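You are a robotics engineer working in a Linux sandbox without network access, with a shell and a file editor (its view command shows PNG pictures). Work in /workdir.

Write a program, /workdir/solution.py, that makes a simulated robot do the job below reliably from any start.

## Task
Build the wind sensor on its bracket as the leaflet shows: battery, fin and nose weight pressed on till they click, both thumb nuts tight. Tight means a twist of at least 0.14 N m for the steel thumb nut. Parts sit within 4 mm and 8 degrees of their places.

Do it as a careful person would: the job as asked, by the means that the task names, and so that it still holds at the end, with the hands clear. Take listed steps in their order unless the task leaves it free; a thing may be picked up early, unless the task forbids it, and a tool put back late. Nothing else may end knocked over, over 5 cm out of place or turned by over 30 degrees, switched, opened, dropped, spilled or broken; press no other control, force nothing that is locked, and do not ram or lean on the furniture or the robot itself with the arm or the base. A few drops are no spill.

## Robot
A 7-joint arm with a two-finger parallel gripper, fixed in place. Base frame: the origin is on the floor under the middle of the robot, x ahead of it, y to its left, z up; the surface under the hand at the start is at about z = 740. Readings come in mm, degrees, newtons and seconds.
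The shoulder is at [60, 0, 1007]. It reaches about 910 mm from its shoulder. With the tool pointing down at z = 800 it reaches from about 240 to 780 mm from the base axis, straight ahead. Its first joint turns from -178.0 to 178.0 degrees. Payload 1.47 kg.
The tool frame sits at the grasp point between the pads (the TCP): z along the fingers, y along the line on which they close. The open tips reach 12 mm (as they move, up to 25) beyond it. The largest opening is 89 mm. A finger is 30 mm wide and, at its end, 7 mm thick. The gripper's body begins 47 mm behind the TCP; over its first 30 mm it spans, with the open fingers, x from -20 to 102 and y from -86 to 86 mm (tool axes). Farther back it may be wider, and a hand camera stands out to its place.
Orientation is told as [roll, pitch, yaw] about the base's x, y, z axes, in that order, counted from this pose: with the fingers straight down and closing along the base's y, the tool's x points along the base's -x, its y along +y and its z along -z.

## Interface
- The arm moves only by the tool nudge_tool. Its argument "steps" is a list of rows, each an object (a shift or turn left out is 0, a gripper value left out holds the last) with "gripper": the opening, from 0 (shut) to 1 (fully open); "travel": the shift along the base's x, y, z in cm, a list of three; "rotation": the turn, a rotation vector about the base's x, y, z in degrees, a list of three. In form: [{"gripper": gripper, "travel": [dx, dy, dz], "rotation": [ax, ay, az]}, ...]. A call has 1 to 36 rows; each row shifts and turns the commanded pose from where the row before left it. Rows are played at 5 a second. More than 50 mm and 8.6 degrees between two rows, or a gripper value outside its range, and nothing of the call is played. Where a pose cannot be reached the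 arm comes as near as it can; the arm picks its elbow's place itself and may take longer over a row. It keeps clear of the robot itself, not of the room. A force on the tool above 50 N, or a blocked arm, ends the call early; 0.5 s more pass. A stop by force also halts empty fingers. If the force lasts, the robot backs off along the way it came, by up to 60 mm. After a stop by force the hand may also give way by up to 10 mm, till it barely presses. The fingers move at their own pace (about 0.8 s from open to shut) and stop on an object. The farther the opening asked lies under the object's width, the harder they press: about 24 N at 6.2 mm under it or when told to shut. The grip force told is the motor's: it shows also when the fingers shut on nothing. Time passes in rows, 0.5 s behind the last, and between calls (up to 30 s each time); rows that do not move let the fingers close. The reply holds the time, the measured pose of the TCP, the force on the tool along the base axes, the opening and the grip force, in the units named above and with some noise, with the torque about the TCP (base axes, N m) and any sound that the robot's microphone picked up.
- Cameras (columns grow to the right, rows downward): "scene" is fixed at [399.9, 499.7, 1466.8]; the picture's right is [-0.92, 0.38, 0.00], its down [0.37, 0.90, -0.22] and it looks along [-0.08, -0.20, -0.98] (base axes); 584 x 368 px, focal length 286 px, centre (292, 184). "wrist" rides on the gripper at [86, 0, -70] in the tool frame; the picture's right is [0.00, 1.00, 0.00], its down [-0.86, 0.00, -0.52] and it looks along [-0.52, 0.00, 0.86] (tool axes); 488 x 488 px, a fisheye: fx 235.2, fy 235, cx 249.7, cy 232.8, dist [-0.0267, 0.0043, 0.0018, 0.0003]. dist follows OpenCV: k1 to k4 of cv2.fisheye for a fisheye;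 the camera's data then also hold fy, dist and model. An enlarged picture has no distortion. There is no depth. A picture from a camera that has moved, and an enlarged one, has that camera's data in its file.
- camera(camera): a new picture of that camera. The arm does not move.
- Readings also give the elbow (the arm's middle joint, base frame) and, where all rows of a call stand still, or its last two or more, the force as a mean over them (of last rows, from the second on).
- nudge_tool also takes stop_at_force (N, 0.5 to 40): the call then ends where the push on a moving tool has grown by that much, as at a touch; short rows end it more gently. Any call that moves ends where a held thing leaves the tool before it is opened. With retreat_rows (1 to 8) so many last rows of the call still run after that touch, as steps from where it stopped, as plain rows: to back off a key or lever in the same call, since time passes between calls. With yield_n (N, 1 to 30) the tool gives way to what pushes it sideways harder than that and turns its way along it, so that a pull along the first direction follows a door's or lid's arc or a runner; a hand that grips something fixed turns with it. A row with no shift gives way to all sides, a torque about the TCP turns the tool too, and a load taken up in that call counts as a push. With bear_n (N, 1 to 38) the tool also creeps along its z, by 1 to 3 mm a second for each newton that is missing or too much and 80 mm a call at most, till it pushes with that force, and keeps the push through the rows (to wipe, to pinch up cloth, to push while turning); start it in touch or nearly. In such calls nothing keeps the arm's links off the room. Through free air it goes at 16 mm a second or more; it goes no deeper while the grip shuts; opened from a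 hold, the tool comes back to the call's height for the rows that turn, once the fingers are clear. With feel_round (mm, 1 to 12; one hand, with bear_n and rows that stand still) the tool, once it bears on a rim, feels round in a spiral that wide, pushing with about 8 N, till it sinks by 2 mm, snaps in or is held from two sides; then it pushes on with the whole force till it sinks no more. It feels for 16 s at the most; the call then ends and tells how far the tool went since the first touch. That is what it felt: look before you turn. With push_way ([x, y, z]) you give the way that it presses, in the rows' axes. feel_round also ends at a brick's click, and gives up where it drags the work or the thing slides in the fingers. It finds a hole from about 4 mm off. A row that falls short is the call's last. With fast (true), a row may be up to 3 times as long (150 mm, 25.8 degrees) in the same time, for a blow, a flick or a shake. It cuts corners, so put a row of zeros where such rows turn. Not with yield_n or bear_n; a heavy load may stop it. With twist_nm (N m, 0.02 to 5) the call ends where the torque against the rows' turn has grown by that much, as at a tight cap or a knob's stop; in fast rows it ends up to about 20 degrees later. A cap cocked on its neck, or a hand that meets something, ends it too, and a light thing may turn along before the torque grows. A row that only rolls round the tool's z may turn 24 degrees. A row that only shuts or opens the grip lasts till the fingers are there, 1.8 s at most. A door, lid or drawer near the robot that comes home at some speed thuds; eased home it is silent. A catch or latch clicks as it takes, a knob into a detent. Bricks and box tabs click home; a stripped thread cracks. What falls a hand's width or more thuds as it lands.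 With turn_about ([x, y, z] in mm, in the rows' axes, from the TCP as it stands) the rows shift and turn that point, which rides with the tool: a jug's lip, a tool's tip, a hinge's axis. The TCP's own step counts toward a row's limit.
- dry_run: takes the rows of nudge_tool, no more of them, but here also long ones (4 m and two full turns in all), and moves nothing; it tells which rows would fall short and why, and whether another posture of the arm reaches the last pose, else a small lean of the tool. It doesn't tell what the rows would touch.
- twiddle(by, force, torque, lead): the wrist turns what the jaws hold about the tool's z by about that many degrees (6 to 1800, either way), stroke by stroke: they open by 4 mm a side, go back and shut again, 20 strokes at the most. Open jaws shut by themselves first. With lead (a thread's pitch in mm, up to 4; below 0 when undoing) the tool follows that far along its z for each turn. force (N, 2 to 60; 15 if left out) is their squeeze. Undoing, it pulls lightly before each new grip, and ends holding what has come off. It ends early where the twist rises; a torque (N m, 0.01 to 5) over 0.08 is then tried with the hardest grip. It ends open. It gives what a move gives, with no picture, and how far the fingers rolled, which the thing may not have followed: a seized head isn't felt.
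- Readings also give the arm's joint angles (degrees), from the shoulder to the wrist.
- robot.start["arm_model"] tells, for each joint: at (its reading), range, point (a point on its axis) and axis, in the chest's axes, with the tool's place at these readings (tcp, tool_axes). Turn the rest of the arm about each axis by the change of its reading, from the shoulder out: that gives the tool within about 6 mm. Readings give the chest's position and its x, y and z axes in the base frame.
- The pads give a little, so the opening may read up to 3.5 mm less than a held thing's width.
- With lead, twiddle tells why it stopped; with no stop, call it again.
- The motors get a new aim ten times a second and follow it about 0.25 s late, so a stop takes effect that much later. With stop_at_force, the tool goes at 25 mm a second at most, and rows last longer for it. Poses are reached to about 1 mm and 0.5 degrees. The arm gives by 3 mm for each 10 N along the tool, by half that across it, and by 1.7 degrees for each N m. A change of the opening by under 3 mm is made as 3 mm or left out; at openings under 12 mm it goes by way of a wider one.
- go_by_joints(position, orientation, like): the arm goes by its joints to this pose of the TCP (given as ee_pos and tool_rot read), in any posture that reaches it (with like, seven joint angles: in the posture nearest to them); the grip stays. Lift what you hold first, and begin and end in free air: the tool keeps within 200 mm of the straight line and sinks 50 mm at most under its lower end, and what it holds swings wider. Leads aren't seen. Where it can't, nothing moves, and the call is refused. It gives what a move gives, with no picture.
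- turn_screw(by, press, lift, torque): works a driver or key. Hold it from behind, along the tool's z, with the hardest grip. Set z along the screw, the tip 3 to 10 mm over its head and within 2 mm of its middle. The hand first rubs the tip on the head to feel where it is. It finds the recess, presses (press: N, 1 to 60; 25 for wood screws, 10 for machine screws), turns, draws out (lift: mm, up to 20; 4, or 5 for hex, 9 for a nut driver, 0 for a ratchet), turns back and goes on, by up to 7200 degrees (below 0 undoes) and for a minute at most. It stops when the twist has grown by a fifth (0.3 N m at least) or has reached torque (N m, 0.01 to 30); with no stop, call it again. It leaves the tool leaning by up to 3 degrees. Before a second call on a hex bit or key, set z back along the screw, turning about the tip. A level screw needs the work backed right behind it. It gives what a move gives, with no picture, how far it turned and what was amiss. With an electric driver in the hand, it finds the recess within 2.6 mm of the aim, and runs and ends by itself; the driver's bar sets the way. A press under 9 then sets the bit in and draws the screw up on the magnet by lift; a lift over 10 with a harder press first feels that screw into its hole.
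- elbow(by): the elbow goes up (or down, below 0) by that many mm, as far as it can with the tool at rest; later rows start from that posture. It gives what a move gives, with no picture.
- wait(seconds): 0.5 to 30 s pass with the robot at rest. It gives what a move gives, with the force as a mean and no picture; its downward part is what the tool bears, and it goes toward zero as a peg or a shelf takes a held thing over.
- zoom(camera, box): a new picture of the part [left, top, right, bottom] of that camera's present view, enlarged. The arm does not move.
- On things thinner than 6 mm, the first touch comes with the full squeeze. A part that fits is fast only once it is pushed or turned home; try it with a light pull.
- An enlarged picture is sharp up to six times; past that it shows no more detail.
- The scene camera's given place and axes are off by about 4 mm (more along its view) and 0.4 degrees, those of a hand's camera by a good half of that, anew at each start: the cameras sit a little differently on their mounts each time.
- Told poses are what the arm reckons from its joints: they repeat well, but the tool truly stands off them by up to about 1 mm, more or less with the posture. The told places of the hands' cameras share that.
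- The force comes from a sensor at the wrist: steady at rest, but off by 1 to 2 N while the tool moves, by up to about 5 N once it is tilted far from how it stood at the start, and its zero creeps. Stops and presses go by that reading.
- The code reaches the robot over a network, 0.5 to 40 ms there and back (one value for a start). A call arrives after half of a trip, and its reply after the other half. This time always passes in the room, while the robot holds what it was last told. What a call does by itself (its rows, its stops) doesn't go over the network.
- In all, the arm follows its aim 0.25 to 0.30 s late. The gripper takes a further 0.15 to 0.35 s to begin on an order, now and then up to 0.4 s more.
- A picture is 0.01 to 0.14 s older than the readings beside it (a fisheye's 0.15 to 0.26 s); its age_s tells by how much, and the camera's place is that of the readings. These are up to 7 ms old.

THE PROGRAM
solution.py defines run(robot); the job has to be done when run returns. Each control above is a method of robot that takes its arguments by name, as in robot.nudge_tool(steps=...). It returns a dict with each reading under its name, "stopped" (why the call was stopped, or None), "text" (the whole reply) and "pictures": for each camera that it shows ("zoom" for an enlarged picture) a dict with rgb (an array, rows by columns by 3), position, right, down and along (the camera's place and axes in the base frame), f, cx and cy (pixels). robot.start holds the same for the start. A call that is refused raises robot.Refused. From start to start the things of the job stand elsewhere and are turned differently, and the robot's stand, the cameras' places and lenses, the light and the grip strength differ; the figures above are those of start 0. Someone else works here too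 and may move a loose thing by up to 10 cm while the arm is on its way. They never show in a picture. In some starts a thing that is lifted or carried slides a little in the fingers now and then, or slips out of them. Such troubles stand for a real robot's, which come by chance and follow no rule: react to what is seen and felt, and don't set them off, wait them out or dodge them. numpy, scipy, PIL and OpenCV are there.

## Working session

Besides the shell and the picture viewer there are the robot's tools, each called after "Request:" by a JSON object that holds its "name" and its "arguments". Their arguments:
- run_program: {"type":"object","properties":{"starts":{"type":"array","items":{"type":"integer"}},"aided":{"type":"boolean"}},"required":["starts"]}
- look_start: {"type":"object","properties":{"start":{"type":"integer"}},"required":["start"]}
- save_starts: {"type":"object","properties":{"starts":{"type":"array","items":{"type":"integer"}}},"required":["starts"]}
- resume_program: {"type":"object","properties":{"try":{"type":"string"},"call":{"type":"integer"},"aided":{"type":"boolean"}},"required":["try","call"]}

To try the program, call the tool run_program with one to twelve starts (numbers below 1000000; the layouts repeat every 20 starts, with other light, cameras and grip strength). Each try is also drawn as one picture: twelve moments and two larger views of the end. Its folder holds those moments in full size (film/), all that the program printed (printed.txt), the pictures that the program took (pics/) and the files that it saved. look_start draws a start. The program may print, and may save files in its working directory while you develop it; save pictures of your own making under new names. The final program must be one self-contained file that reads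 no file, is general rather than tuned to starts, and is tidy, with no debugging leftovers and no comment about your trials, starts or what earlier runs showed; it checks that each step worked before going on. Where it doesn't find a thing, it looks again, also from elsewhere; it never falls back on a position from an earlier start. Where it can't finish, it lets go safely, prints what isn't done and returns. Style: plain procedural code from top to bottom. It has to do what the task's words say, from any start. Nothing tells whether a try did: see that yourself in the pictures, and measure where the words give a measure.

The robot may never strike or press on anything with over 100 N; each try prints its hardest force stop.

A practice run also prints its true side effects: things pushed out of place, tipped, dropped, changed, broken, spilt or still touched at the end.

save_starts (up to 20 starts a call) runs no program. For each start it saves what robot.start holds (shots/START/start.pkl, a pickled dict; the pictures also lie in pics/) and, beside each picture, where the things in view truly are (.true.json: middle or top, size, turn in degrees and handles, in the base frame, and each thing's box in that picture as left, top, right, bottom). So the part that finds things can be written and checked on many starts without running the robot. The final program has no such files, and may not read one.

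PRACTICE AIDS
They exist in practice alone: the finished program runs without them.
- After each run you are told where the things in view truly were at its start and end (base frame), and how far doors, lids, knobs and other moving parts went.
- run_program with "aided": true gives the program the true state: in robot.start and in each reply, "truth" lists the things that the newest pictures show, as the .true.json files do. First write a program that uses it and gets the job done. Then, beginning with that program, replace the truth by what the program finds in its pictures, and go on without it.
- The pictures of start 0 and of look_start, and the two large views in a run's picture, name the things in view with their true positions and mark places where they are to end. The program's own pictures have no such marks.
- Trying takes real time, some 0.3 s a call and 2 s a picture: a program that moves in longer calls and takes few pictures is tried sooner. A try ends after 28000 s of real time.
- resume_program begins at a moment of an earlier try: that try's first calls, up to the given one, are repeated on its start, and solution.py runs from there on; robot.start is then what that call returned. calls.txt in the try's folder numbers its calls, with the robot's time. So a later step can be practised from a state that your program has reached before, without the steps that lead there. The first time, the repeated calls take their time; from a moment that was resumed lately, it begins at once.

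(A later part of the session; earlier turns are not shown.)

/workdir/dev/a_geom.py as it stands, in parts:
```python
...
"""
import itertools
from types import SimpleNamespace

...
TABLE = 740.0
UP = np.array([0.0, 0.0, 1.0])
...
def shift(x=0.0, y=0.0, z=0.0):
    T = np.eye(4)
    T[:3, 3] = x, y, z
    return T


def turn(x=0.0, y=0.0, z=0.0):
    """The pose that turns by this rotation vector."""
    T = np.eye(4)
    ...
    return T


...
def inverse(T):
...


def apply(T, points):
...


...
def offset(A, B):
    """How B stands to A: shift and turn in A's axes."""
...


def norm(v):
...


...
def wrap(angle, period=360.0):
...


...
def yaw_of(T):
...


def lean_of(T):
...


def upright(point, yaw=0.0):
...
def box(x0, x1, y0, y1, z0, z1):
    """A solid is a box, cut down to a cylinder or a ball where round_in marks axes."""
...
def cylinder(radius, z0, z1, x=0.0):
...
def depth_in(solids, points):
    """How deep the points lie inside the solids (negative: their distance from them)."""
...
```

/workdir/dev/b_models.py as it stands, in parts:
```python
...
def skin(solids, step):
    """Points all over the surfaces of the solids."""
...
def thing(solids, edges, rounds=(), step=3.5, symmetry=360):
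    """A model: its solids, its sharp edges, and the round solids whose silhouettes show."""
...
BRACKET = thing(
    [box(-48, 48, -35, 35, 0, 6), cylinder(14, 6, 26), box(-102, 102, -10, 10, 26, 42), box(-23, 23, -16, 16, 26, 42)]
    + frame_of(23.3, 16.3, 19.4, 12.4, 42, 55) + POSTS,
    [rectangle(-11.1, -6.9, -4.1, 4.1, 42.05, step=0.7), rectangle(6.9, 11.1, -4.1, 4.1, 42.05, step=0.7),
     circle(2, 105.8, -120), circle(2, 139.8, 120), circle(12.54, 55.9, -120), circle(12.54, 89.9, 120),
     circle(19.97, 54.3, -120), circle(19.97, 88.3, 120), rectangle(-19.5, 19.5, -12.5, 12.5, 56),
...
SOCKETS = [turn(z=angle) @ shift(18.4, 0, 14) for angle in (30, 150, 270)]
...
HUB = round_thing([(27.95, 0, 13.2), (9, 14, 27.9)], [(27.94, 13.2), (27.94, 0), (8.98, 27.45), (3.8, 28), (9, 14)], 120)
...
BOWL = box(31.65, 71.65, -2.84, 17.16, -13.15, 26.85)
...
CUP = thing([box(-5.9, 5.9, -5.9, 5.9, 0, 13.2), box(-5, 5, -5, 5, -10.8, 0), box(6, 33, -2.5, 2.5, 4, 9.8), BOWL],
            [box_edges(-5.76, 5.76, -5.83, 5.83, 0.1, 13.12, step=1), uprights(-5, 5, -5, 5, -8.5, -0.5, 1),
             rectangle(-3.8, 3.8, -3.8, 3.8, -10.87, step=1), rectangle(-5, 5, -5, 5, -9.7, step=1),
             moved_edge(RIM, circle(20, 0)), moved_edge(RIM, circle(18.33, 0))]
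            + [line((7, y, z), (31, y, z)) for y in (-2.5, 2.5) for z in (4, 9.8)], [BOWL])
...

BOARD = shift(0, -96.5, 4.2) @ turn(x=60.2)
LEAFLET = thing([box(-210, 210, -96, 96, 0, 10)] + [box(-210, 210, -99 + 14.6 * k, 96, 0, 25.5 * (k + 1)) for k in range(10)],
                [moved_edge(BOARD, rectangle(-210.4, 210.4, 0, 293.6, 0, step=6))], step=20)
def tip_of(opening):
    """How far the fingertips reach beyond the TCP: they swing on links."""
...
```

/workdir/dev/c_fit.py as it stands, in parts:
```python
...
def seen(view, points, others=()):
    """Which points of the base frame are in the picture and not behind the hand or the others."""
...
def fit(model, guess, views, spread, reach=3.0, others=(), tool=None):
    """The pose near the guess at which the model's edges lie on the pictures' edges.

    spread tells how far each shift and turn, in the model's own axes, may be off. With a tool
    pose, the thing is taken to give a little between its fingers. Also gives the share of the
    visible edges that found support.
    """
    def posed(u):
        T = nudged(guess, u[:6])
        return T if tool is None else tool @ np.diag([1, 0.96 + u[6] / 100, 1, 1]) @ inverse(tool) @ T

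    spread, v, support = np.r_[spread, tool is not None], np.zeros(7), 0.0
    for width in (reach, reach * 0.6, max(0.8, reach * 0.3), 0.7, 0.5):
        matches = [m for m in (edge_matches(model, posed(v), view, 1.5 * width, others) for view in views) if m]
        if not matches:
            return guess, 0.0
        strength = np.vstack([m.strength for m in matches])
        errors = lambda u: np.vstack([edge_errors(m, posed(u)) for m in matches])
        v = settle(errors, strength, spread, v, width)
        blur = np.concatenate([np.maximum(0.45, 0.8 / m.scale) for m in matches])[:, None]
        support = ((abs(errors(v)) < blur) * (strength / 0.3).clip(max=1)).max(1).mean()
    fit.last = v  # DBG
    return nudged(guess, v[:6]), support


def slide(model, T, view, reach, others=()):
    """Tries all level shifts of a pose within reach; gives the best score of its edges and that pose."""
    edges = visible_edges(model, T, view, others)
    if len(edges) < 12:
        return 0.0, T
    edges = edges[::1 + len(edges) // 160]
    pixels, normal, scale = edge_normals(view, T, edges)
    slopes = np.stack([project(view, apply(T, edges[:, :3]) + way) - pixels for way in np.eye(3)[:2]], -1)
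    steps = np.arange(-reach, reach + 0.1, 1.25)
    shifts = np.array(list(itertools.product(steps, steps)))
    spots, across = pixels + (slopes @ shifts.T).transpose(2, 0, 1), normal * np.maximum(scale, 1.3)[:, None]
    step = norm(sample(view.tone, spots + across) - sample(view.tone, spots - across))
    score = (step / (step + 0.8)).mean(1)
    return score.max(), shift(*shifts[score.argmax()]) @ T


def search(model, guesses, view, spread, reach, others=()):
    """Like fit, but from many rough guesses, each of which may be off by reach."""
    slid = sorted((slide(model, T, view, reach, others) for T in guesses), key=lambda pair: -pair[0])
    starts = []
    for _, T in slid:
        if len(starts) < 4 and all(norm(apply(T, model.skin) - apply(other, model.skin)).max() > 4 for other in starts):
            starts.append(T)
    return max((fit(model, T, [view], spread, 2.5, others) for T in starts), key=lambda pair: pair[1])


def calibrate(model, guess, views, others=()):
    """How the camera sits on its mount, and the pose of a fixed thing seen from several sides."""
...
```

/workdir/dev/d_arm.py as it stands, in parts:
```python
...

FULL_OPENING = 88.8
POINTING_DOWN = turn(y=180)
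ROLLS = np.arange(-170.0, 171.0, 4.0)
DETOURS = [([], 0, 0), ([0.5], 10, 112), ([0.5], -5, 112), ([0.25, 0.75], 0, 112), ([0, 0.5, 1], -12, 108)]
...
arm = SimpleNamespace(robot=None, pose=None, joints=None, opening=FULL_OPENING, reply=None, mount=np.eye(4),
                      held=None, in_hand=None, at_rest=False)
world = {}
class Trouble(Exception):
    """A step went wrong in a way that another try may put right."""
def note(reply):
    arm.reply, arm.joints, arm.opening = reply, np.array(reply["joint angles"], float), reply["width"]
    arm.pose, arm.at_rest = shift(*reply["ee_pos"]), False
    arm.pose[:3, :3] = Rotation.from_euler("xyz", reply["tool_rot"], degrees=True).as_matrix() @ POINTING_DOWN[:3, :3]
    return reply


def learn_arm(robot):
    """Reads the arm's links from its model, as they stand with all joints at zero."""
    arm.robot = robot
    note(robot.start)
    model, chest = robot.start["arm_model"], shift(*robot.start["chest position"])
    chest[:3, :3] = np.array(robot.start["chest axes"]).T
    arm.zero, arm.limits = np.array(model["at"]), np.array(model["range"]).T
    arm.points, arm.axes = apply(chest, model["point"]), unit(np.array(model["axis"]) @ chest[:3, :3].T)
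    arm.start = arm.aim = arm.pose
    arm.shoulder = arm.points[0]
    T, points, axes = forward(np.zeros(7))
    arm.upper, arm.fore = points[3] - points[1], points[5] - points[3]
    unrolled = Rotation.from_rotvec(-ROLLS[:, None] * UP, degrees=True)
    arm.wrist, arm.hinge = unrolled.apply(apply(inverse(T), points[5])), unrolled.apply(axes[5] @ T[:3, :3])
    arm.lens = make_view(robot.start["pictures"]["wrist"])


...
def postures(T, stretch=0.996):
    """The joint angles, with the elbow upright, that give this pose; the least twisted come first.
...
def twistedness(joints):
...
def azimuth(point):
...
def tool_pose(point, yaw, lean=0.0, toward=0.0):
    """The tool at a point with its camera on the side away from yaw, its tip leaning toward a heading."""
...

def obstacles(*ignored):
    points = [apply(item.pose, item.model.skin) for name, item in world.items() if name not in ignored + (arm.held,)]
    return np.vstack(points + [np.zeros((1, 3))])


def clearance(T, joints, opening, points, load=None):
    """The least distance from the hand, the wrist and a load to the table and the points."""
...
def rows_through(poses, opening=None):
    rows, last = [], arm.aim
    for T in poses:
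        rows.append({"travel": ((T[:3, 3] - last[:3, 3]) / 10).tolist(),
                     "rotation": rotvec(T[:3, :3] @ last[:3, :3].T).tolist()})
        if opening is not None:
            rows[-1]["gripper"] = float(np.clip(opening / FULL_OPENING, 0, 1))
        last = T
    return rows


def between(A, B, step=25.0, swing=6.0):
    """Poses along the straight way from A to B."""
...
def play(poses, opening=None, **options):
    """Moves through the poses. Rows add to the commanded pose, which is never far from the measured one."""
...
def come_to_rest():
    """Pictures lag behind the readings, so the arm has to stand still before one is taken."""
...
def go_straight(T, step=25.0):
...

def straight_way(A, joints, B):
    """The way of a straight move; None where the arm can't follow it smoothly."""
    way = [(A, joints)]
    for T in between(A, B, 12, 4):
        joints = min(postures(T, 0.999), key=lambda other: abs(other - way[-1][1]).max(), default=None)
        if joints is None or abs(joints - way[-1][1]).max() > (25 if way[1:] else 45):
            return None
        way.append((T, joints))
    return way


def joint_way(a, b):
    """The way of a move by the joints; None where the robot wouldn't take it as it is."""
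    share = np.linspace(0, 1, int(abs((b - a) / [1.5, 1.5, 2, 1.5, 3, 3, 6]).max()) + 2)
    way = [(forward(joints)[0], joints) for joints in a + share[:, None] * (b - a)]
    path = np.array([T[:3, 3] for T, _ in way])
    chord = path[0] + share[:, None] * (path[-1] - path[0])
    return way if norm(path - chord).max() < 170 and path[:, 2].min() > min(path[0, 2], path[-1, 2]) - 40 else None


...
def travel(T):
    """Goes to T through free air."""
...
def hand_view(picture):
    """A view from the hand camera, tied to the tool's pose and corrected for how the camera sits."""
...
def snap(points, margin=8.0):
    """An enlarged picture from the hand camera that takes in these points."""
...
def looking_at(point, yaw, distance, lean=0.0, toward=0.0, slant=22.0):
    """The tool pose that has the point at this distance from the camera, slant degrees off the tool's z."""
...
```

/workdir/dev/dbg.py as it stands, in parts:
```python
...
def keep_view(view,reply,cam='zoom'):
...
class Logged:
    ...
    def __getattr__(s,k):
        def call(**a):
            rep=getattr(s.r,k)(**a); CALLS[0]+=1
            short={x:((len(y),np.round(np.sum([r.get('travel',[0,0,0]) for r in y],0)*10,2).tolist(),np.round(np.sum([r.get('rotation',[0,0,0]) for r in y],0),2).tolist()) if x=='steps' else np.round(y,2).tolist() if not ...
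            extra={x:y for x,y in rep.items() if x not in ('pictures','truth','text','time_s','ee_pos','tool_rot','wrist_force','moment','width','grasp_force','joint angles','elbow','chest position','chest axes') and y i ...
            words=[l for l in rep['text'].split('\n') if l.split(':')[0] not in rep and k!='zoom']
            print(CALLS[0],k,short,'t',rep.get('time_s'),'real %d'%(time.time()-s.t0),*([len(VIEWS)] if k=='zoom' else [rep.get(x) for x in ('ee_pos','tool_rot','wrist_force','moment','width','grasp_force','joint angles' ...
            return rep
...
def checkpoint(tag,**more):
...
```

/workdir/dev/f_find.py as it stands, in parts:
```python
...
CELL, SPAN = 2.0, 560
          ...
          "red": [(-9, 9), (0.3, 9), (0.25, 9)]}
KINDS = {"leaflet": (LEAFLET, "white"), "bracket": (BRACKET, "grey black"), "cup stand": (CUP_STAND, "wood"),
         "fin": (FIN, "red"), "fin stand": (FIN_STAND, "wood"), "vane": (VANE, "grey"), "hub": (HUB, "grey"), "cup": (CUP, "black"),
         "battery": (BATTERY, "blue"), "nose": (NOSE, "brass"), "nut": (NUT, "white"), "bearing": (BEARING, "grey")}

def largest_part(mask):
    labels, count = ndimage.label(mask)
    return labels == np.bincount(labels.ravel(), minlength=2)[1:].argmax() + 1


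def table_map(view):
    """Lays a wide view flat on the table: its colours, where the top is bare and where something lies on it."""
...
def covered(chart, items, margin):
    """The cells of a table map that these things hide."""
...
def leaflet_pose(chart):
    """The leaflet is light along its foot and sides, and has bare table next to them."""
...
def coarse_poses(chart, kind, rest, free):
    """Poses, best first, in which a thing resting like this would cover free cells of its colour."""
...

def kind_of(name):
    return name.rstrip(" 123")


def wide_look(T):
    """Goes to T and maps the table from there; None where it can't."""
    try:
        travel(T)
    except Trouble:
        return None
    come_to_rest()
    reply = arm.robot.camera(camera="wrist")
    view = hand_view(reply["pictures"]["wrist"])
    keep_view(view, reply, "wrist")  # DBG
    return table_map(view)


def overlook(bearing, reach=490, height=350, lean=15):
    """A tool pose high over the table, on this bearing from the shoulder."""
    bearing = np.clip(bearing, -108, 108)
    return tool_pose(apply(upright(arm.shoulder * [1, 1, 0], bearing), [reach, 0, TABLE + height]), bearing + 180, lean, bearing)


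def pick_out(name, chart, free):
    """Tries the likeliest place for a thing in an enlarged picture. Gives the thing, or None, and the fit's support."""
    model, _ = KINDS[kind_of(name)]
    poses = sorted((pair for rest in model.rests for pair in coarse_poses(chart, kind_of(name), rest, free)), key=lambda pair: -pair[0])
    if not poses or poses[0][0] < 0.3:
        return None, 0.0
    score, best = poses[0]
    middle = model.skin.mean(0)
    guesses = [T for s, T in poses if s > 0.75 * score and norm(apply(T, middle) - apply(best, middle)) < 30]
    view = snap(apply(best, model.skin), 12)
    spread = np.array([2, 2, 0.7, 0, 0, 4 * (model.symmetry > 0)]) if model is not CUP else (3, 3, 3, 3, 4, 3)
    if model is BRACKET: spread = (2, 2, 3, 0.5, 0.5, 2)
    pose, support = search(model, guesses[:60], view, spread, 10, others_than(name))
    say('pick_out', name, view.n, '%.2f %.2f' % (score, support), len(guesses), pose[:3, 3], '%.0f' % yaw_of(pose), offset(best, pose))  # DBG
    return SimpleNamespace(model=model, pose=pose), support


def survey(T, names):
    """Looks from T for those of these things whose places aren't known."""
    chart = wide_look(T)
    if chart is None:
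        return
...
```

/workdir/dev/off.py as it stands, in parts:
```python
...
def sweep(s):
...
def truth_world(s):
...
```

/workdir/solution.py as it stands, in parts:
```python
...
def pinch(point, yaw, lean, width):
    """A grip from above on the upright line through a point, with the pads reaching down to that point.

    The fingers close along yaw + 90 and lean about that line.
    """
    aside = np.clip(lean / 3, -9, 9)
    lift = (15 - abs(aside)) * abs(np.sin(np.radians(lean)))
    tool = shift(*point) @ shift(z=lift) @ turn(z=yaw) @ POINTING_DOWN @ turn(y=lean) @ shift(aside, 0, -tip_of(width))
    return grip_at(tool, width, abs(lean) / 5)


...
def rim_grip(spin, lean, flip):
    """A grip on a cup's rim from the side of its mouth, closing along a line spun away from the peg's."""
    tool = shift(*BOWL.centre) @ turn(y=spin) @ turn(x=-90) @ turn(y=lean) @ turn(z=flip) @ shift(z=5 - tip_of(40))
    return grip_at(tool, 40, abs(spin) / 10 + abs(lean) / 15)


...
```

```bash
cd /workdir/dev; cp e_hand.py old_e_hand.txt; python3 - <<'E'
s=open('a_geom.py').read()
s=s.replace("import itertools\n","import functools\nimport itertools\n")
open('a_geom.py','w').write(s)

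s=open('c_fit.py').read()
s=s.replace('''def slide(model, T, view, reach, others=()):
    """Tries all level shifts of a pose within reach; gives the best score of its edges and that pose."""''','''def slide(model, T, view, reach, others, ways):
    """Tries all shifts of a pose along two ways, within reach; gives the best score of its edges and that pose."""''')
s=s.replace("for way in np.eye(3)[:2]], -1)","for way in ways], -1)").replace("return score.max(), shift(*shifts[score.argmax()]) @ T","return score.max(), shift(*shifts[score.argmax()] @ ways) @ T")
s=s.replace("def search(model, guesses, view, spread, reach, others=()):","def search(model, guesses, view, spread, reach, others=(), ways=np.eye(3)[:2], tool=None):").replace("slide(model, T, view, reach, others) for","slide(model, T, view, reach, others, ways) for").replace("fit(model, T, [view], spread, 2.5, others) for","fit(model, T, [view], spread, 2.5, others, tool) for")
s=s.replace('''    spread, v, support = np.r_[spread, tool is not None], np.zeros(7), 0.0
''','''    spread, v, support = np.r_[spread, tool is not None] * [1, 1, 1, 1, 1, model.symmetry > 0, 1], np.zeros(7), 0.0
''').replace("    fit.last = v  # DBG\n","")
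open('c_fit.py','w').write(s)

s=open('d_arm.py').read()
s=s.replace("held=None, in_hand=None, at_rest=False)","held=None, in_hand=None, width=None, clicks=0, at_rest=False)")
s=s.replace('''    arm.pose, arm.at_rest = shift''','''    arm.clicks += any(word in str(reply.get("heard")) for word in ("snap", "click"))
    arm.pose, arm.at_rest = shift''')
s=s.replace('''    arm.points, arm.axes =''','''    arm.limits[:, 0] = arm.limits[:, 0].clip(-SWING, SWING)
    arm.points, arm.axes =''').replace("FULL_OPENING = 88.8\n","FULL_OPENING = 88.8\nSWING = 115.0  # the first joint stays short of the mast behind the shoulder\n")
a=s.index("def straight_way"); b=s.index("def joint_way")
s=s[:a]+'''def way_through(A, joints, poses):
    """The way from A through these poses; None where the arm can't follow it smoothly."""
    way = [(A, joints)]
    for T in poses:
        joints = min(postures(T, 0.999), key=lambda other: abs(other - way[-1][1]).max(), default=None)
        if joints is None or abs(joints - way[-1][1]).max() > (25 if way[1:] else 45):
            return None
        way.append((T, joints))
    return way


def straight_way(A, joints, B):
    return way_through(A, joints, between(A, B, 12, 4))


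'''+s[b:]
s=s.replace('''def obstacles(*ignored):
    points = [apply(item.pose, item.model.skin) for name, item in world.items() if name not in ignored + (arm.held,)]''','''def obstacles(*ignored):
    points = [apply(item.pose, item.model.skin) for name, item in world.items() if name not in ignored + (arm.held,)]''')
open('d_arm.py','w').write(s)
E
cat > e_hand.py <<'E'
from d_arm import *
# ---------------------------------------------------------------- measuring things

STANDING = (2, 2, 0.7, 0, 0, 4)
LOOSE = (3, 3, 3, 4, 4, 4)
HELD = (1.5, 1.5, 1.5, 4, 4, 4)
SEEN, CLEARLY_SEEN = 0.55, 0.75


def kind_of(name):
    return name.rstrip(" 123")


def others_than(*names):
    return [(item.model.solids, item.pose) for name, item in world.items() if name not in names]


def carry_along():
    if arm.held:
        world[arm.held].pose = arm.pose @ arm.in_hand


def picture_of(name, margin=6.0):
    come_to_rest()
    carry_along()
    item = world[name]
    return snap(apply(item.pose, item.model.skin), margin)


def pivoted(T, frame, axis, angles):
    """The poses that T takes when it is turned by these angles about an axis of a frame."""
    return [frame @ turn(**{axis: angle}) @ inverse(frame) @ T for angle in angles]


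def measure(name, view, spread, guesses=None, reach=8.0, **options):
    """Fits a thing to a view, searching round the guesses if it isn't where it was; tells whether it was seen."""
    item, others = world[name], others_than(name)
    pose, support = fit(item.model, item.pose, [view], spread, 3.0, others, options.get("tool"))
    if support < CLEARLY_SEEN:
        found = search(item.model, guesses or [item.pose], view, spread, reach, others, **options)
        pose, support = found if found[1] > support + 0.05 else (pose, support)
    say('measure', name, view.n, offset(item.pose, pose), 'support %.2f' % support)  # DBG
    if support > SEEN:
        item.pose = pose
    return support > SEEN


def measure_on_table(name):
    item = world[name]
    guesses = pivoted(item.pose, shift(*apply(item.pose, item.model.skin.mean(0))), "z", range(-12, 13, 3))
    level = lean_of(item.pose) < 0.01
    return measure(name, picture_of(name), STANDING if level else LOOSE, guesses if item.model.symmetry else None)


def measure_in_hand():
    """Finds how the held part sits between the fingers now."""
    view, item = picture_of(arm.held), world[arm.held]
    guesses = pivoted(item.pose, view.tool @ shift(z=tip_of(arm.opening) - 5), "y", range(-30, 31, 3))
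    squeezed = view.tool if item.model is CUP else None
    if not (arm.opening > arm.width - 5
            and measure(arm.held, view, HELD, guesses, ways=view.tool[:3, [0, 2]].T, tool=squeezed)):
        raise Trouble(f"the {arm.held} isn't seen in the hand")
    arm.in_hand = inverse(arm.pose) @ item.pose


# ---------------------------------------------------------------- taking and leaving

def set_grip(opening):
    return play([arm.aim], opening)


def feel_to(T, force, step=2.0):
    """Goes straight toward T until it pushes with this force; gives the distance that is left."""
    play(between(arm.aim, T, step, 2), stop_at_force=force)
    return norm(arm.pose[:3, 3] - T[:3, 3])


def bear_down(force, rows=8, **options):
    return play([arm.aim] * rows, bear_n=force, push_way=[0, 0, -1], **options)


def hover(name, grip):
    set_grip(grip.opening)
    travel(world[name].pose @ grip.tool @ shift(z=-40))


def take_hold(name, grip):
    """From just over a thing, goes down to it and shuts the fingers on it."""
    goal = world[name].pose @ grip.tool
    go_straight(goal @ shift(z=-28))
    if feel_to(goal, 6, 4) > 3:
        go_straight(goal @ shift(z=-40), 10)
        raise Trouble(f"the fingers met something on the way to the {name}")
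    arm.width = grip.width
    set_grip(0)
    if not grip.width - 5 < arm.opening < grip.width + 3:
        let_go()
        raise Trouble(f"the fingers missed the {name}")


def let_go():
    carry_along()
    set_grip(max(arm.width, arm.opening) + 10)
    arm.held = arm.width = None
    go_straight(arm.aim @ shift(z=-40), 10)
E
python3 - <<'E'
s=open('f_find.py').read()
s=s.replace('''def kind_of(name):
    return name.rstrip(" 123")


''','')
a=s.index("def wide_look")
s=s[:a]+'''def wide_look(T):
    """Goes to T and maps the table from there; None where it can't. Notes where the top has room to spare."""
    try:
        travel(T)
    except Trouble:
        return None
    come_to_rest()
    reply = arm.robot.camera(camera="wrist")
    view = hand_view(reply["pictures"]["wrist"])
    keep_view(view, reply, "wrist")  # DBG
    chart = table_map(view)
    if chart:
        roomy = ndimage.distance_transform_edt(chart.bare) * CELL > 30
        table_top.extend(chart.grid[::10, ::10][roomy[::10, ::10]])
    return chart


def overlook(bearing, reach=490, height=350, lean=15):
    """A tool pose high over the table, on this bearing from the shoulder."""
    bearing = np.clip(bearing, 8 - SWING, SWING - 8)
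    point = apply(upright(arm.shoulder * [1, 1, 0], bearing), [reach, 0, TABLE + height])
    return tool_pose(point, bearing + 180, lean, bearing)


def pick_out(kind, chart, free):
    """Tries the likeliest place for a thing in an enlarged picture. Gives the thing, or None, and the fit's support."""
    model, _ = KINDS[kind]
    poses = sorted((pair for rest in model.rests for pair in coarse_poses(chart, kind, rest, free)), key=lambda pair: -pair[0])
    if not poses or poses[0][0] < 0.3:
        return None, 0.0
    (score, best), middle = poses[0], model.skin.mean(0)
    guesses = [T for s, T in poses if s > 0.75 * score and norm(apply(T, middle) - apply(best, middle)) < 30]
    view = snap(apply(best, model.skin), 12)
    spread = {"bracket": (2, 2, 3, 0.5, 0.5, 2), "cup": LOOSE}.get(kind, STANDING)
    pose, support = search(model, guesses[:72], view, spread, 10, others_than())
    say('pick_out', kind, view.n, '%.2f %.2f' % (score, support), len(guesses), pose[:3, 3], '%.0f' % yaw_of(pose))  # DBG
    return SimpleNamespace(model=model, pose=pose, base=None), support


def survey(T, names):
    """Looks from T for those of these things whose places aren't known."""
    chart = wide_look(T)
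    if chart is None:
        return
    near = chart.top & chart.shown & (norm((chart.grid - chart.eye)[..., :2]) < chart.eye[2] - TABLE)
    near &= ~covered(chart, world.values(), 4)
    for kind in KINDS:
        free, misses = near.copy(), 0
        while misses < 3 and (name := next((n for n in names if kind_of(n) == kind and n not in world), None)):
            item, support = pick_out(kind, chart, free)
            if item is None:
                break
            hides = covered(chart, [item], 4)
            free &= ~hides
            if support > (0.55 if kind in ("bracket", "cup stand") else 0.65):
                world[name], near = item, near & ~hides
            else:
                misses += 1


def find(names, bearing):
    """Looks for the missing ones of these things from one place after another; tells whether all were found."""
    rounds = itertools.product([(490, 350, 15), (600, 280, 25), (330, 280, 20)], (0, -32, 32, -64, 64))
    for stance, by in rounds:
        if any(name not in world for name in names) and abs(bearing + by) < SWING + 16:
            survey(overlook(bearing + by, *stance), names)
    return all(name in world for name in names)
'''
s=s.replace('''

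def largest_part''','''table_top = []


def largest_part''',1)
s=s.replace('''"leaflet": (LEAFLET, "white"), ''','')
open('f_find.py','w').write(s)
E
cat > g_plan.py <<'E'
from f_find import *
# ---------------------------------------------------------------- grips

def grip_at(tool, width, cost, askew=0.0, about=np.eye(4)):
    """A grip; one that comes at the part askew, about an upright line, turns it square as it shuts."""
    return SimpleNamespace(tool=about @ turn(z=askew) @ inverse(about) @ tool, shut=tool, width=width,
                           opening=width + 13 + 0.8 * abs(askew), cost=cost + abs(askew) / 2)


def pinch(point, yaw, lean, width, cost=0.0, aside=None, askew=0.0):
    """A grip from above on the upright line through a point, with the pads reaching down to that point.

    The fingers close along yaw + 90 and lean about that line; their middle may be set aside.
    """
    aside = np.clip(lean / 3, -9, 9) if aside is None else aside
    lift = (15 - aside * np.sign(lean)) * abs(np.sin(np.radians(lean)))
    tool = shift(*point) @ shift(z=lift) @ turn(z=yaw) @ POINTING_DOWN @ turn(y=lean) @ shift(aside, 0, -tip_of(width))
    return grip_at(tool, width, cost + abs(lean) / 5, askew, shift(*point))


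def rim_grip(spin, lean, flip):
    """A grip on a cup's rim from the side of its mouth, closing along a line spun away from the peg's."""
    tool = shift(*BOWL.centre) @ turn(y=spin) @ turn(x=-90) @ turn(y=lean) @ turn(z=flip) @ shift(z=5 - tip_of(40))
    return grip_at(tool, 40, abs(spin) / 10 + abs(lean) / 15)


def edge_grip(height, lean, flip, askew):
    """A grip on the fin from edge to edge, where they run side by side."""
    middle = shift(0.43 * height, 0, height) @ turn(y=23)
    tool = middle @ turn(x=lean) @ POINTING_DOWN @ turn(z=90 + flip) @ shift(z=7 + abs(askew) / 4 - tip_of(33))
    return grip_at(tool, 33, 8 + abs(lean) / 20, askew, middle)


@functools.cache
def grips_for(kind, fine=False):
    """The grips for a kind of part, cheapest first. The fine list is for tight and far places."""
    product = itertools.product
    yaws, leans = (range(0, 360, 6), range(-60, 61, 5)) if fine else (range(0, 360, 15), range(-40, 41, 8))
    if kind == "cup":
        angles = range(-60, 61, 6) if fine else range(-45, 46, 15)
        grips = [rim_grip(*way) for way in product(angles, angles, (0, 180))]
    elif kind == "fin":
        skews = (0, -5, 5, -10, 10, -15, 15) if fine else (0,)
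        grips = [pinch((x, 0, z), yaw, lean, 4, (z - 10) / 5, askew=askew) for (x, z), yaw, lean, askew
                 in product([(4, 10), (11, 26), (14, 38), (16, 50)], (0, 180), range(-84, 85, 6), skews)]
        grips += [edge_grip(*way) for way in product((30, 36), range(-90, 91, 6), (0, 180), skews)]
    elif kind == "battery":
        grips = [pinch((0, 0, 15), yaw, lean, 22 + yaw % 180 / 6.4, yaw % 180 / 90) for yaw, lean in product(range(0, 360, 90), leans)]
    else:
        z, width = {"bearing": (13, 22), "hub": (15.5, 18), "vane": (13.5, 19.8), "nut": (4.5, 27.8), "nose": (4, 20)}[kind]
        grips = [pinch((0, 0, z), yaw, lean, width) for yaw, lean in product(yaws, leans)]
        if fine:
            grips += [pinch((0, 0, z), yaw, lean, width, 2, aside) for yaw, lean, aside in product(yaws, (-10, 0, 10), (-9, 9))]
        if kind == "vane":
            grips += [pinch((x, 0, 2), yaw, lean, 11.6, x / 15) for x, yaw, lean in product((28, 60), (0, 180), leans)]
    return sorted(grips, key=lambda grip: grip.cost)


# ---------------------------------------------------------------- planning

def way_is_clear(way, opening, points):
    return bool(way) and all(clearance(*stop, opening, points) > 1 for stop in way[1::2] + way[-1:])


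def stance(T, opening, points):
    """How awkward it is for the arm to come down to this pose, and its joint angles there. Infinite where it can't."""
    best = np.inf, None
    for joints in postures(T):
        gap = clearance(T, joints, opening, points)
        cost = twistedness(joints) + max(0, 48 - joints[3]) / 5 + max(0, 8 - gap) / 1.5
        if gap > 1 and cost < best[0] and way_is_clear(straight_way(T, joints, T @ shift(z=-40)), opening, points):
            best = cost, joints
    return best


def ways_out(name, points):
    """The shortest level shifts after which a part, which may lie under something, can be lifted."""
    item = world[name]
    points = points[norm(points - item.pose[:3, 3]) < norm(item.model.skin).max() + 160]

    def gap(v):
        return -depth_in(item.model.solids, apply(inverse(shift(*v) @ item.pose), points)).max(initial=-25)

    found, now = [], gap(0 * UP)
    for far, angle in [(0, 0)] + list(itertools.product((15, 30, 45, 60), range(0, 360, 30))):
        v = apply(turn(z=angle), [far, 0, 0])
        if (all(gap(v * share + 2 * UP) > min(now, 1) - 1 for share in np.linspace(0, 1, far // 7 + 1))
                and all(gap(v + z * UP) > min(now + z / 15 - 2, 3) for z in range(6, 61, 6))):
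            found.append(v)
            if far == 0 or len(found) == 8:
                break
    return found


def way_out(T, joints, width, shifts, points):
    """The first of these shifts that the hand can follow as well, and then rise."""
    for v in shifts:
        aside = shift(*v + 2 * UP) @ T
        if way_is_clear(way_through(T, joints, between(T, aside, 8) + between(aside, shift(z=22) @ aside, 8)), width, points):
            return v
    return None


def best_grip(name, places, grips, limit=np.inf):
    """The cheapest of the grips with which a part can be taken where it lies and set in one of the places."""
    item, points, plan, known = world[name], obstacles(name), None, {}
    shifts = ways_out(name, points)
    for grip in grips if shifts else []:
        if grip.cost >= limit - 0.3:
            break
        if len(places) == 1 and not postures(places[0] @ grip.shut):
            continue
        cost, joints = stance(item.pose @ grip.tool, grip.opening, points)
        out = way_out(item.pose @ grip.tool, joints, grip.width, shifts, points) if grip.cost + cost < limit - 0.3 else None
        if out is None:
            continue
        for place in places:
            key = np.round(place @ grip.shut, 2).tobytes()
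            known[key] = known.get(key) or stance(place @ grip.shut, grip.width + 10, points)
            total = grip.cost + cost + known[key][0]
            if total < limit - 0.1:
                limit, plan = total, SimpleNamespace(cost=total, name=name, grip=grip, place=place, out=out)
    return plan


def spun(T, symmetry):
    """All the poses in which a thing looks as it does at T."""
    return [T @ turn(z=angle) for angle in range(0, 360, symmetry or 30)]


def spare_places(name):
    """Places on the bare table, well within reach and away from the sensor, where a part may be set down."""
    item, spots = world[name], np.array(table_top)
    points = np.vstack([obstacles(name)[::5], apply(world["bracket"].pose, SENSOR.skin)])
    gaps = cdist(spots[:, :2], points[:, :2]).min(1)
    costs = (abs(norm((spots - arm.shoulder)[:, :2]) - 500) / 60 + norm(spots - item.pose[:3, 3]) / 200
             + (90 - gaps).clip(min=0) / 6 + (abs(np.array([azimuth(spot) for spot in spots])) - 95).clip(min=0))
    rest, chosen, places = item.model.rests[0], [], []
    foot = apply(rest, item.model.skin[::7]) * [1, 1, 0]
    for spot in spots[np.argsort(costs)]:
        if len(chosen) < 3 and all(norm(spot - other) > 80 for other in chosen):
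            chosen.append(spot)
            for T in (upright(spot, yaw) @ shift(*-foot.mean(0)) for yaw in range(0, 360, 30)):
                under = apply(T, foot)
                if cdist(under, spots).min(1).max() < 30 and cdist(under[:, :2], points[:, :2]).min() > 30:
                    places.append(T @ rest)
    return places
E
cat > h_job.py <<'E'
from g_plan import *
# ---------------------------------------------------------------- the job

def post(x, z):
    return [(x - 20, 0, z), (x + 20, 0, z), (x, 20, z), (x, -20, z), (x, 0, z + 51)]


def step(kind, base, seat, entry, rests_at, focus=None):
    """One part's place on its base. It starts to go in at entry mm over its seat, and sinks to rests_at unforced.

    focus holds the points of the base to look at before it goes in.
    """
    return SimpleNamespace(kind=kind, base=base, seat=seat, entry=entry, rests_at=rests_at, focus=focus, name=None)


HOLDER, LOW_POST, TALL_POST = [(x, y, 43 + 12 * (x * y > 0)) for x in (-24, 24) for y in (-17, 17)], post(-120, 56), post(120, 90)
STEPS = [step("battery", "bracket", shift(z=42), 14, 9, HOLDER),
         step("bearing", "bracket", shift(-120, 0, 46), 60, 0, LOW_POST),
         step("bearing", "bracket", shift(120, 0, 80), 60, 0, TALL_POST),
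         step("hub", "bracket", shift(-120, 0, 68), 38, 0, LOW_POST),
         *[step("cup", "hub", socket, 11, 0, HUB.skin) for socket in SOCKETS],
         step("vane", "bracket", shift(120, 0, 102), 38, 0, TALL_POST),
         step("nut", "bracket", shift(-120, 0, 97), 9, 6, LOW_POST),
         step("nut", "bracket", shift(120, 0, 131), 9, 6, TALL_POST),
         step("nose", "vane", shift(-51, 0, 12), 12, 3, [(-70, -15, 0), (-70, 15, 24), (10, 15, 0), (10, -15, 28)]),
         step("fin", "vane", shift(111.8, 0, 15.5), 12, 5, [(85, -12, 0), (85, 12, 16), (135, 12, 0), (135, -12, 16)])]
PARTS = ["battery", "bearing 1", "bearing 2", "hub", "cup 1", "cup 2", "cup 3", "vane", "nut 1", "nut 2", "nose", "fin"]
THINGS = PARTS + ["cup stand", "fin stand"]
HANDY = 14.0


def locate_bracket():
    """Finds the bracket and the leaflet behind it, and learns from the bracket how the camera sits."""
    start = azimuth(arm.pose[:3, 3])
    if not (find(["bracket"], 0.6 * start) or find(["bracket"], -0.6 * start)):
        raise Trouble("the bracket isn't to be seen")
    bracket, found = world["bracket"], []
    bracket.pose = upright((*bracket.pose[:2, 3], TABLE), yaw_of(bracket.pose))
    for by in (0, -25, 25, -50, 50):
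        chart = wide_look(overlook(azimuth(apply(bracket.pose, [0, 300, 0])) + by, 540, 370, 35))
        found += [leaflet_pose(chart)] if chart else []
        if found and found[-1][0] > 0.35:
            break
    score, pose = max(found, key=lambda pair: pair[0], default=(0, None))
    say('leaflet', score)  # DBG
    if score > 0.1:
        world["leaflet"] = SimpleNamespace(model=LEAFLET, pose=pose, base=None)
    middle, views = apply(bracket.pose, [0, 0, 70]), []
    for side in (180, 100, 260, 20):
        stances = (looking_at(middle, azimuth(middle) + side, 230, lean, azimuth(middle)) for lean in (0, 15, 30))
        for T in itertools.islice(filter(postures, stances), 1):
            travel(T)
            views += [snap(apply(bracket.pose, focus), 7) for focus in (HOLDER, LOW_POST, TALL_POST)]
    arm.mount, bracket.pose = calibrate(BRACKET, bracket.pose, views)
    say('mount', offset(np.eye(4), arm.mount), bracket.pose[:3, 3], yaw_of(bracket.pose))  # DBG
    if fit(BRACKET, bracket.pose, views, STANDING, 1)[1] < CLEARLY_SEEN:
        arm.mount = np.eye(4)
        world.clear()
        raise Trouble("what was taken for the bracket doesn't look like it from near by")


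def loose(kind=None):
    return [name for name in PARTS if name in world and not world[name].base and kind in (None, kind_of(name))]


def look_again(name):
    """Forgets where a part was and looks for it."""
    bearing = azimuth(world.pop(name).pose[:3, 3])
    if not find([name], bearing):
        raise Trouble(f"the {name} isn't to be seen")


def pick(plan):
    item, grip = world[plan.name], plan.grip
    hover(plan.name, grip)
    before = item.pose
    if not measure_on_table(plan.name):
        look_again(plan.name)
    if norm(apply(item.pose, item.model.skin) - apply(before, item.model.skin)).max() > 8 or world[plan.name] is not item:
        raise Trouble(f"the {plan.name} wasn't where it had been seen")
    take_hold(plan.name, grip)
    arm.held, arm.in_hand = plan.name, inverse(grip.shut) @ inverse(inverse(grip.tool) @ inverse(item.pose) @ arm.pose)
    if plan.out.any() and feel_to(shift(*plan.out + 2 * UP) @ arm.aim, 8, 4) > 3:
        let_go()
        raise Trouble(f"the {plan.name} is caught")
    go_straight(shift(z=20) @ arm.aim, 7)
    measure_in_hand()


def reachable(places):
    """The place, of these, to which the held part can be brought most easily."""
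    points = obstacles()
    costs = [stance(place @ inverse(arm.in_hand), arm.opening + 10, points)[0] for place in places]
    if min(costs, default=np.inf) == np.inf:
        raise Trouble(f"the {arm.held} sits too awkwardly in the hand")
    return places[int(np.argmin(costs))]


def set_down(place):
    name = arm.held
    travel(shift(z=15) @ place @ inverse(arm.in_hand))
    measure_in_hand()
    go_straight(shift(z=8) @ place @ inverse(arm.in_hand))
    feel_to(shift(z=-3) @ place @ inverse(arm.in_hand), 3, 1.5)
    let_go()
    world[name].pose = place
    if not measure_on_table(name):
        look_again(name)


def move_aside(name):
    """Sets a part down where it is easier to take; if it is hemmed in, a neighbour instead."""
    gap = lambda other: norm(world[other].pose[:3, 3] - world[name].pose[:3, 3])
    for other in sorted((other for other in loose() if gap(other) < 150 and other != "fin"), key=gap):
        places = spare_places(other)
        plan = (best_grip(other, places, grips_for(kind_of(other)), HANDY)
                or best_grip(other, places, grips_for(kind_of(other), True)))
        if plan:
            say('aside', other, plan.cost, plan.grip.cost, plan.out, plan.place[:3, 3])  # DBG
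            pick(plan)
            return set_down(plan.place)
    raise Trouble(f"there is no way to take the {name}")


def is_in_the_way(name):
    """Whether a part would be hard to get at once the steps before its own are done."""
    stand_ins, last = {}, max(i for i, each in enumerate(STEPS) if each.kind == kind_of(name))
    poses = {"bracket": world["bracket"].pose}
    for i, each in enumerate(STEPS[:last]):
        poses[each.kind] = poses[each.base] @ each.seat
        stand_ins[i] = SimpleNamespace(model=ROTOR if each.kind == "hub" and kind_of(name) == "cup" else KINDS[each.kind][0], pose=poses[each.kind])
    item = world[name]
    if cdist(apply(item.pose, item.model.skin[::9])[:, :2], apply(poses["bracket"], SENSOR.skin)[:, :2]).min() > 80:
        return False
    world.update(stand_ins)
    plan = best_grip(name, [item.pose], grips_for(kind_of(name)), HANDY)
    for key in stand_ins:
        del world[key]
    return plan is None


def make_room():
    """Draws out the parts that the sensor would come to overhang."""
    for name in loose():
        if name != "fin" and kind_of(name) not in ("battery", "bearing") and is_in_the_way(name):
            move_aside(name)


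def spin_model(rotor, by):
    """Turns the hub or the vane, with what is fitted to it, in the mind alone."""
    for item in [item for item in world.values() if item.base == rotor] + [world[rotor]]:
        item.pose, = pivoted(item.pose, shift(*world[rotor].pose[:3, 3]), "z", [by])


def measure_base(base, view):
    """Measures the bracket, or the hub or the vane with what is fitted to it."""
    item, before = world[base], world[base].pose
    if base == "bracket":
        return measure(base, view, (2, 2, 0.5, 0, 0, 0), reach=4)
    guesses = pivoted(before, shift(*before[:3, 3]), "z", np.arange(-30, 30.1, 1 if base == "vane" else 3))
    seen_there = measure(base, view, (1.5, 1.5, 1, 1, 1, 3), guesses, 1.25)
    for rider in world.values():
        if rider.base == base:
            rider.pose = item.pose @ inverse(before) @ rider.pose
    return seen_there


def swing(rotor, by):
    """Turns the hub or the vane on its post."""
    cups = [name for name, item in world.items() if item.base == "hub"]
    if rotor == "vane":
        holds = [("vane", pinch((x, 0, 2), yaw, lean, 11.6)) for x in (45, 70) for yaw in (0, 180) for lean in range(-30, 31, 10)]
    else:
        holds = [(cup, pinch((12, 0, 3), yaw, lean, 11.2)) for cup in cups for yaw in (0, 180) for lean in (0, -10, 10)]
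    axis, best = shift(*world[rotor].pose[:3, 3]), (np.inf,)
    angles = np.linspace(0, by, int(abs(by) / 6) + 2)[1:]
    for name, grip in holds or [("hub", grip) for grip in grips_for("hub")[:72]]:
        T = world[name].pose @ grip.tool
        cost, joints = stance(T, grip.opening, obstacles(name))
        way = way_through(T, joints, pivoted(T, axis, "z", angles)) if cost + grip.cost < best[0] else None
        if way_is_clear(way, grip.opening, obstacles(rotor, *(n for n in world if world[n].base == rotor))):
            best = min(best, (cost + grip.cost + twistedness(way[-1][1]), name, grip), key=lambda entry: entry[0])
    if best[0] == np.inf:
        if abs(by) < 30:
            raise Trouble(f"there is no way to turn the {rotor}")
        swing(rotor, by / 2)
        return swing(rotor, by / 2)
    _, name, grip = best
    say('swing', rotor, by, name, best[0])  # DBG
    hover(name, grip)
    measure_base(rotor, picture_of(rotor))
    take_hold(name, grip)
    if name in cups:
        bear_down(6, 5)
    stopped = play(pivoted(arm.aim, axis, "z", angles))["stopped"]
    spin_model(rotor, 0 if stopped else by)
    let_go()
    if not measure_base(rotor, picture_of(rotor)) or stopped:
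        raise Trouble(f"the {rotor} didn't turn as it should")


def square_up(rotor):
    """Turns the hub or the vane to stand as the leaflet draws it."""
    for _ in range(3):
        by = wrap(yaw_of(world["bracket"].pose) - yaw_of(world[rotor].pose), world[rotor].model.symmetry)
        if abs(by) > 3:
            swing(rotor, by)


def plan_step(todo):
    """The cheapest plan for a step: which part, which grip, and how far its base is turned first."""
    turns = {"hub": range(-165, 181, 15), "vane": range(-90, 91, 30)}.get(todo.base, [0])
    toll = {"hub": 1.0, "vane": 6.0}.get(todo.base, 0.0)
    best, limit = None, np.inf if todo.kind == "fin" else HANDY + toll
    for fine in (False, True) if todo.kind == "fin" else (False,):
        grips = [grip for grip in grips_for(todo.kind, fine) if todo.kind != "nut" or grip.cost == 0]
        for by, name in itertools.product(sorted(turns, key=abs), loose(todo.kind)):
            extra = (toll + abs(by) / 150) * (by != 0)
            spin_model(todo.base, by) if by else None
            plan = best_grip(name, spun(world[todo.base].pose @ todo.seat, world[name].model.symmetry), grips, limit - extra)
            if plan:
                plan.by, plan.spin = by, inverse(world[todo.base].pose @ todo.seat) @ plan.place
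                best, limit = plan, plan.cost + extra
            spin_model(todo.base, -by) if by else None
    return best


def lower_into(todo, spin):
    """Brings the held part over its seat and lowers it until it rests there."""
    seat = lambda: world[todo.base].pose @ todo.seat @ spin
    over = lambda height: seat() @ shift(z=height) @ inverse(arm.in_hand)
    height = lambda: offset(seat(), arm.pose @ arm.in_hand)[2]
    for _ in range(3):
        travel(over(todo.entry + 14))
        measure_in_hand()
        if not measure_base(todo.base, snap(apply(world[todo.base].pose, todo.focus), 6)):
            raise Trouble(f"the {todo.base} isn't seen where it should be")
        if clearance(over(0), arm.joints, arm.opening, obstacles()) < -0.5:
            raise Trouble(f"the {arm.held} sits too awkwardly in the hand")
        go_straight(over(todo.entry + 4), 8)
        measure_in_hand()
        go_straight(over(todo.entry + 2.5))
        feel_to(over(todo.entry - 6), 3, 1)
        if height() < todo.entry - 5:
            feel_to(over(todo.rests_at - 2), 4, 2.5)
        say('felt', offset(seat(), arm.pose @ arm.in_hand), arm.reply['wrist_force'])  # DBG
        for _ in range(3):
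            if height() > todo.rests_at + 1.2:
                bear_down(4, 4, yield_n=1)
                say('borne', offset(seat(), arm.pose @ arm.in_hand), arm.reply['wrist_force'])  # DBG
        if height() < todo.rests_at + 1.7:
            return
        go_straight(shift(*seat()[:3, 2] * (todo.entry + 6 - height())) @ arm.aim, 6)
    raise Trouble(f"the {arm.held} doesn't go in")


def press_till_click(clicks):
    for force in (12, 19, 25, 30):
        if arm.clicks == clicks:
            bear_down(force)
    return arm.clicks > clicks


def take_again(name):
    """Takes hold of a part that is in its place, as squarely as can be."""
    grips = [grip for grip in grips_for(kind_of(name)) if grip.cost < 8 and (kind_of(name) != "nut" or grip.cost == 0)]
    points = obstacles(name)
    cost, grip = min(((grip.cost + stance(world[name].pose @ grip.tool, grip.opening, points)[0], grip) for grip in grips),
                     key=lambda pair: pair[0])
    if cost == np.inf:
        raise Trouble(f"there is no way to take hold of the {name} again")
    hover(name, grip)
    measure(name, picture_of(name), LOOSE)
    take_hold(name, grip)


def screw_down(todo):
    """Turns the nut in the fingers till the twist rises; tells whether it did."""
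    for _ in range(6):
        reply = note(arm.robot.twiddle(by=1800, force=15, torque=0.22, lead=1.0))
        arm.aim = arm.pose
        say('twiddle', reply['stopped'], reply.get('fingers rolled'), arm.pose[2, 3] - TABLE)  # DBG
        if "torque" in str(reply["stopped"]):
            return True
    return False


def sits_right(todo, name, slack):
    """Looks whether a part that has been let go is in its seat."""
    item = world[name]
    if todo.base != "bracket":
        measure_base(todo.base, snap(apply(world[todo.base].pose, todo.focus), 20))
    seat = world[todo.base].pose @ todo.seat
    seen_there = measure(name, picture_of(name), LOOSE)
    off = offset(seat, item.pose)
    say('sits', name, off, lean_of(inverse(seat) @ item.pose))  # DBG
    return seen_there and norm(off[:2]) < 3.5 and off[2] < slack and lean_of(inverse(seat) @ item.pose) < 7.5


def fit_part(todo):
    """Does one step of the leaflet, or what is left of it."""
    if todo.name is None:
        for _ in range(3):
            if plan := plan_step(todo):
                break
            move_aside(loose(todo.kind)[0])
        else:
            raise Trouble(f"there is no way to bring the {todo.kind} to its place")
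        say('plan', plan.name, plan.cost, plan.grip.cost, plan.by, plan.out)  # DBG
        if plan.by:
            swing(todo.base, plan.by)
        pick(plan)
        todo.clicks = arm.clicks
        lower_into(todo, plan.spin)
        carry_along()
        todo.name, arm.held, world[plan.name].base = plan.name, None, todo.base
        if todo.kind == "fin" and plan.grip.cost > 8:
            let_go()
    name, item, done = todo.name, world[todo.name], True
    if todo.kind in ("battery", "nose", "fin", "nut"):
        if arm.width is None:
            take_again(name)
        done = screw_down(todo) if todo.kind == "nut" else press_till_click(todo.clicks)
    if arm.width is not None:
        let_go()
    seat = world[todo.base].pose @ todo.seat
    item.pose = min(spun(seat, item.model.symmetry), key=lambda T: norm(offset(T, item.pose)[3:]))
    if not (sits_right(todo, name, 3.0) and done):
        raise Trouble(f"the {name} doesn't sit right")


def free_the_hand():
    """After a mishap: sets down what is held, or looks for it if it is gone."""
    name = arm.held
    if name:
        try:
            measure_in_hand()
        except Trouble:
            let_go()
            return look_again(name)
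        set_down(reachable(spare_places(name)))
    elif arm.width is not None:
        let_go()


def persist(action, *arguments):
    """Tries an action several times, putting things right in between."""
    for tries_left in range(4, -1, -1):
        try:
            free_the_hand()
            return action(*arguments)
        except Trouble as trouble:
            print(f"{action.__name__}: {trouble}")
            say('TROUBLE', trouble)  # DBG
            if not tries_left:
                raise


def find_parts():
    if not find(THINGS, azimuth(world["bracket"].pose[:3, 3])) and any(name not in world for name in PARTS):
        raise Trouble("not to be seen: " + ", ".join(name for name in PARTS if name not in world))


def run(robot):
    learn_arm(robot)
    arm.robot = Logged(robot)  # DBG
    persist(locate_bracket)
    persist(find_parts)
    checkpoint('s')  # DBG
    persist(make_room)
    build()


def build(first=0):
    for i, todo in enumerate(STEPS):
        if i < first: continue
        checkpoint(str(i))  # DBG
        if todo.kind == "vane":
            persist(square_up, "hub")
        persist(fit_part, todo)
    checkpoint('e')  # DBG
    persist(square_up, "vane")
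    travel(overlook(azimuth(world["bracket"].pose[:3, 3])))
E
python3 - <<'E'
s=open('b_models.py').read()
s=s.replace("BOARD = shift","ROTOR = thing([cylinder(91, 0, 41)], [], step=6)\nSENSOR = thing([cylinder(91, 0, 1, -120), box(-120, 250, -20, 20, 0, 1)], [], step=15)\n\nBOARD = shift")
open('b_models.py','w').write(s)
E
cat > fake.py <<'E'
"kinematic dry run of the whole job on true layouts"
from off import *
import h_job,g_plan,f_find,e_hand,d_arm,traceback
from h_job import *
LOG=[]
class Fake:
    class Refused(Exception): pass
    def __init__(s): s.T=arm.pose.copy(); s.J=arm.joints.copy(); s.w=88.8; s.t=0
    def rep(s,**k):
        a=Rotation.from_matrix((s.T@inverse(POINTING_DOWN))[:3,:3]).as_euler('xyz',degrees=True)
        return {'joint angles':s.J,'width':s.w,'ee_pos':s.T[:3,3].copy(),'tool_rot':a,'stopped':None,'wrist_force':0,**k}
    def nudge_tool(s,steps,**o):
        for r in steps:
            s.T=s.T.copy(); s.T[:3,3]+=np.array(r['travel'])*10; s.T[:3,:3]=turn(*r['rotation'])[:3,:3]@s.T[:3,:3]
            J=min(postures(s.T,.9999),key=lambda j:abs(j-s.J).max(),default=None)
            if J is None or abs(J-s.J).max()>50: LOG.append('!jump')
            if J is not None: s.J=J
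            if 'gripper' in r: s.w=max(r['gripper']*88.8,arm.width or 0)
        return s.rep(heard='snap' if o.get('bear_n',0)>15 else None)
    def go_by_joints(s,position,orientation,like):
        s.T=shift(*position); s.T[:3,:3]=Rotation.from_euler('xyz',orientation,degrees=True).as_matrix()@POINTING_DOWN[:3,:3]; s.J=np.array(like); return s.rep()
    def wait(s,seconds): return s.rep()
    def twiddle(s,**k): s.T=shift(z=-4)@s.T; return s.rep(stopped='torque')
def say(*a):
    if a[0] in('plan','aside','swing','TROUBLE'): LOG.append(' '.join(x if isinstance(x,str) else str(np.round(np.array(x,float)).astype(int)) if not isinstance(x,Exception) else str(x) for x in a).replace('plan ','').replace(' [0 0 0]',''))
for m in (h_job,g_plan,f_find,e_hand,d_arm):
    m.say=say; m.checkpoint=lambda *a:0; m.measure=lambda *a,**k:True; m.snap=lambda *a:SimpleNamespace(tool=arm.pose); m.print=lambda *a:0
for s in eval(sys.argv[1]):
    truth_world(s); table_top.clear(); LOG.clear(); t=time.time(); p,j=arm.pose,arm.joints
    for v in sweep(s):
        c=table_map(v)
        if c: r=ndimage.distance_transform_edt(c.bare)*2>30; table_top.extend(c.grid[::10,::10][r[::10,::10]])
    arm.pose,arm.joints,arm.opening=p,j,88.8
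    for i in world.values(): i.base=None
    for x in STEPS: x.name=None
    arm.held=arm.width=None; arm.robot=Fake()
    T=overlook(azimuth(world['bracket'].pose[:3,3])); arm.robot.T=T; arm.robot.J=postures(T)[0]; note(arm.robot.rep()); arm.aim=T
    try: persist(make_room); LOG.append('>>'); build()
    except Trouble as e: LOG.append('FAILED')
    print(s,'%ds'%(time.time()-t),'|'.join(LOG),flush=True)
E
python3 fake.py '[0]'
```

```text
0 38s aside cup 2 0 0 [234 377 747]|>>|battery 4 1 0|bearing 1 2 0 0|bearing 2 2 0 0|hub 0 0 0|cup 1 1 0 0|cup 2 2 0 -60|swing hub -60 cup 1 3|cup 3 2 1 165|swing hub 165 cup 1 3|swing hub 15 cup 3 3|vane 2 2 0|nut 1 1 0 0|nut 2 1 0 0|aside nose 10 6 [541 130 740]|nose 1 0 0|fin 3 2 0
```

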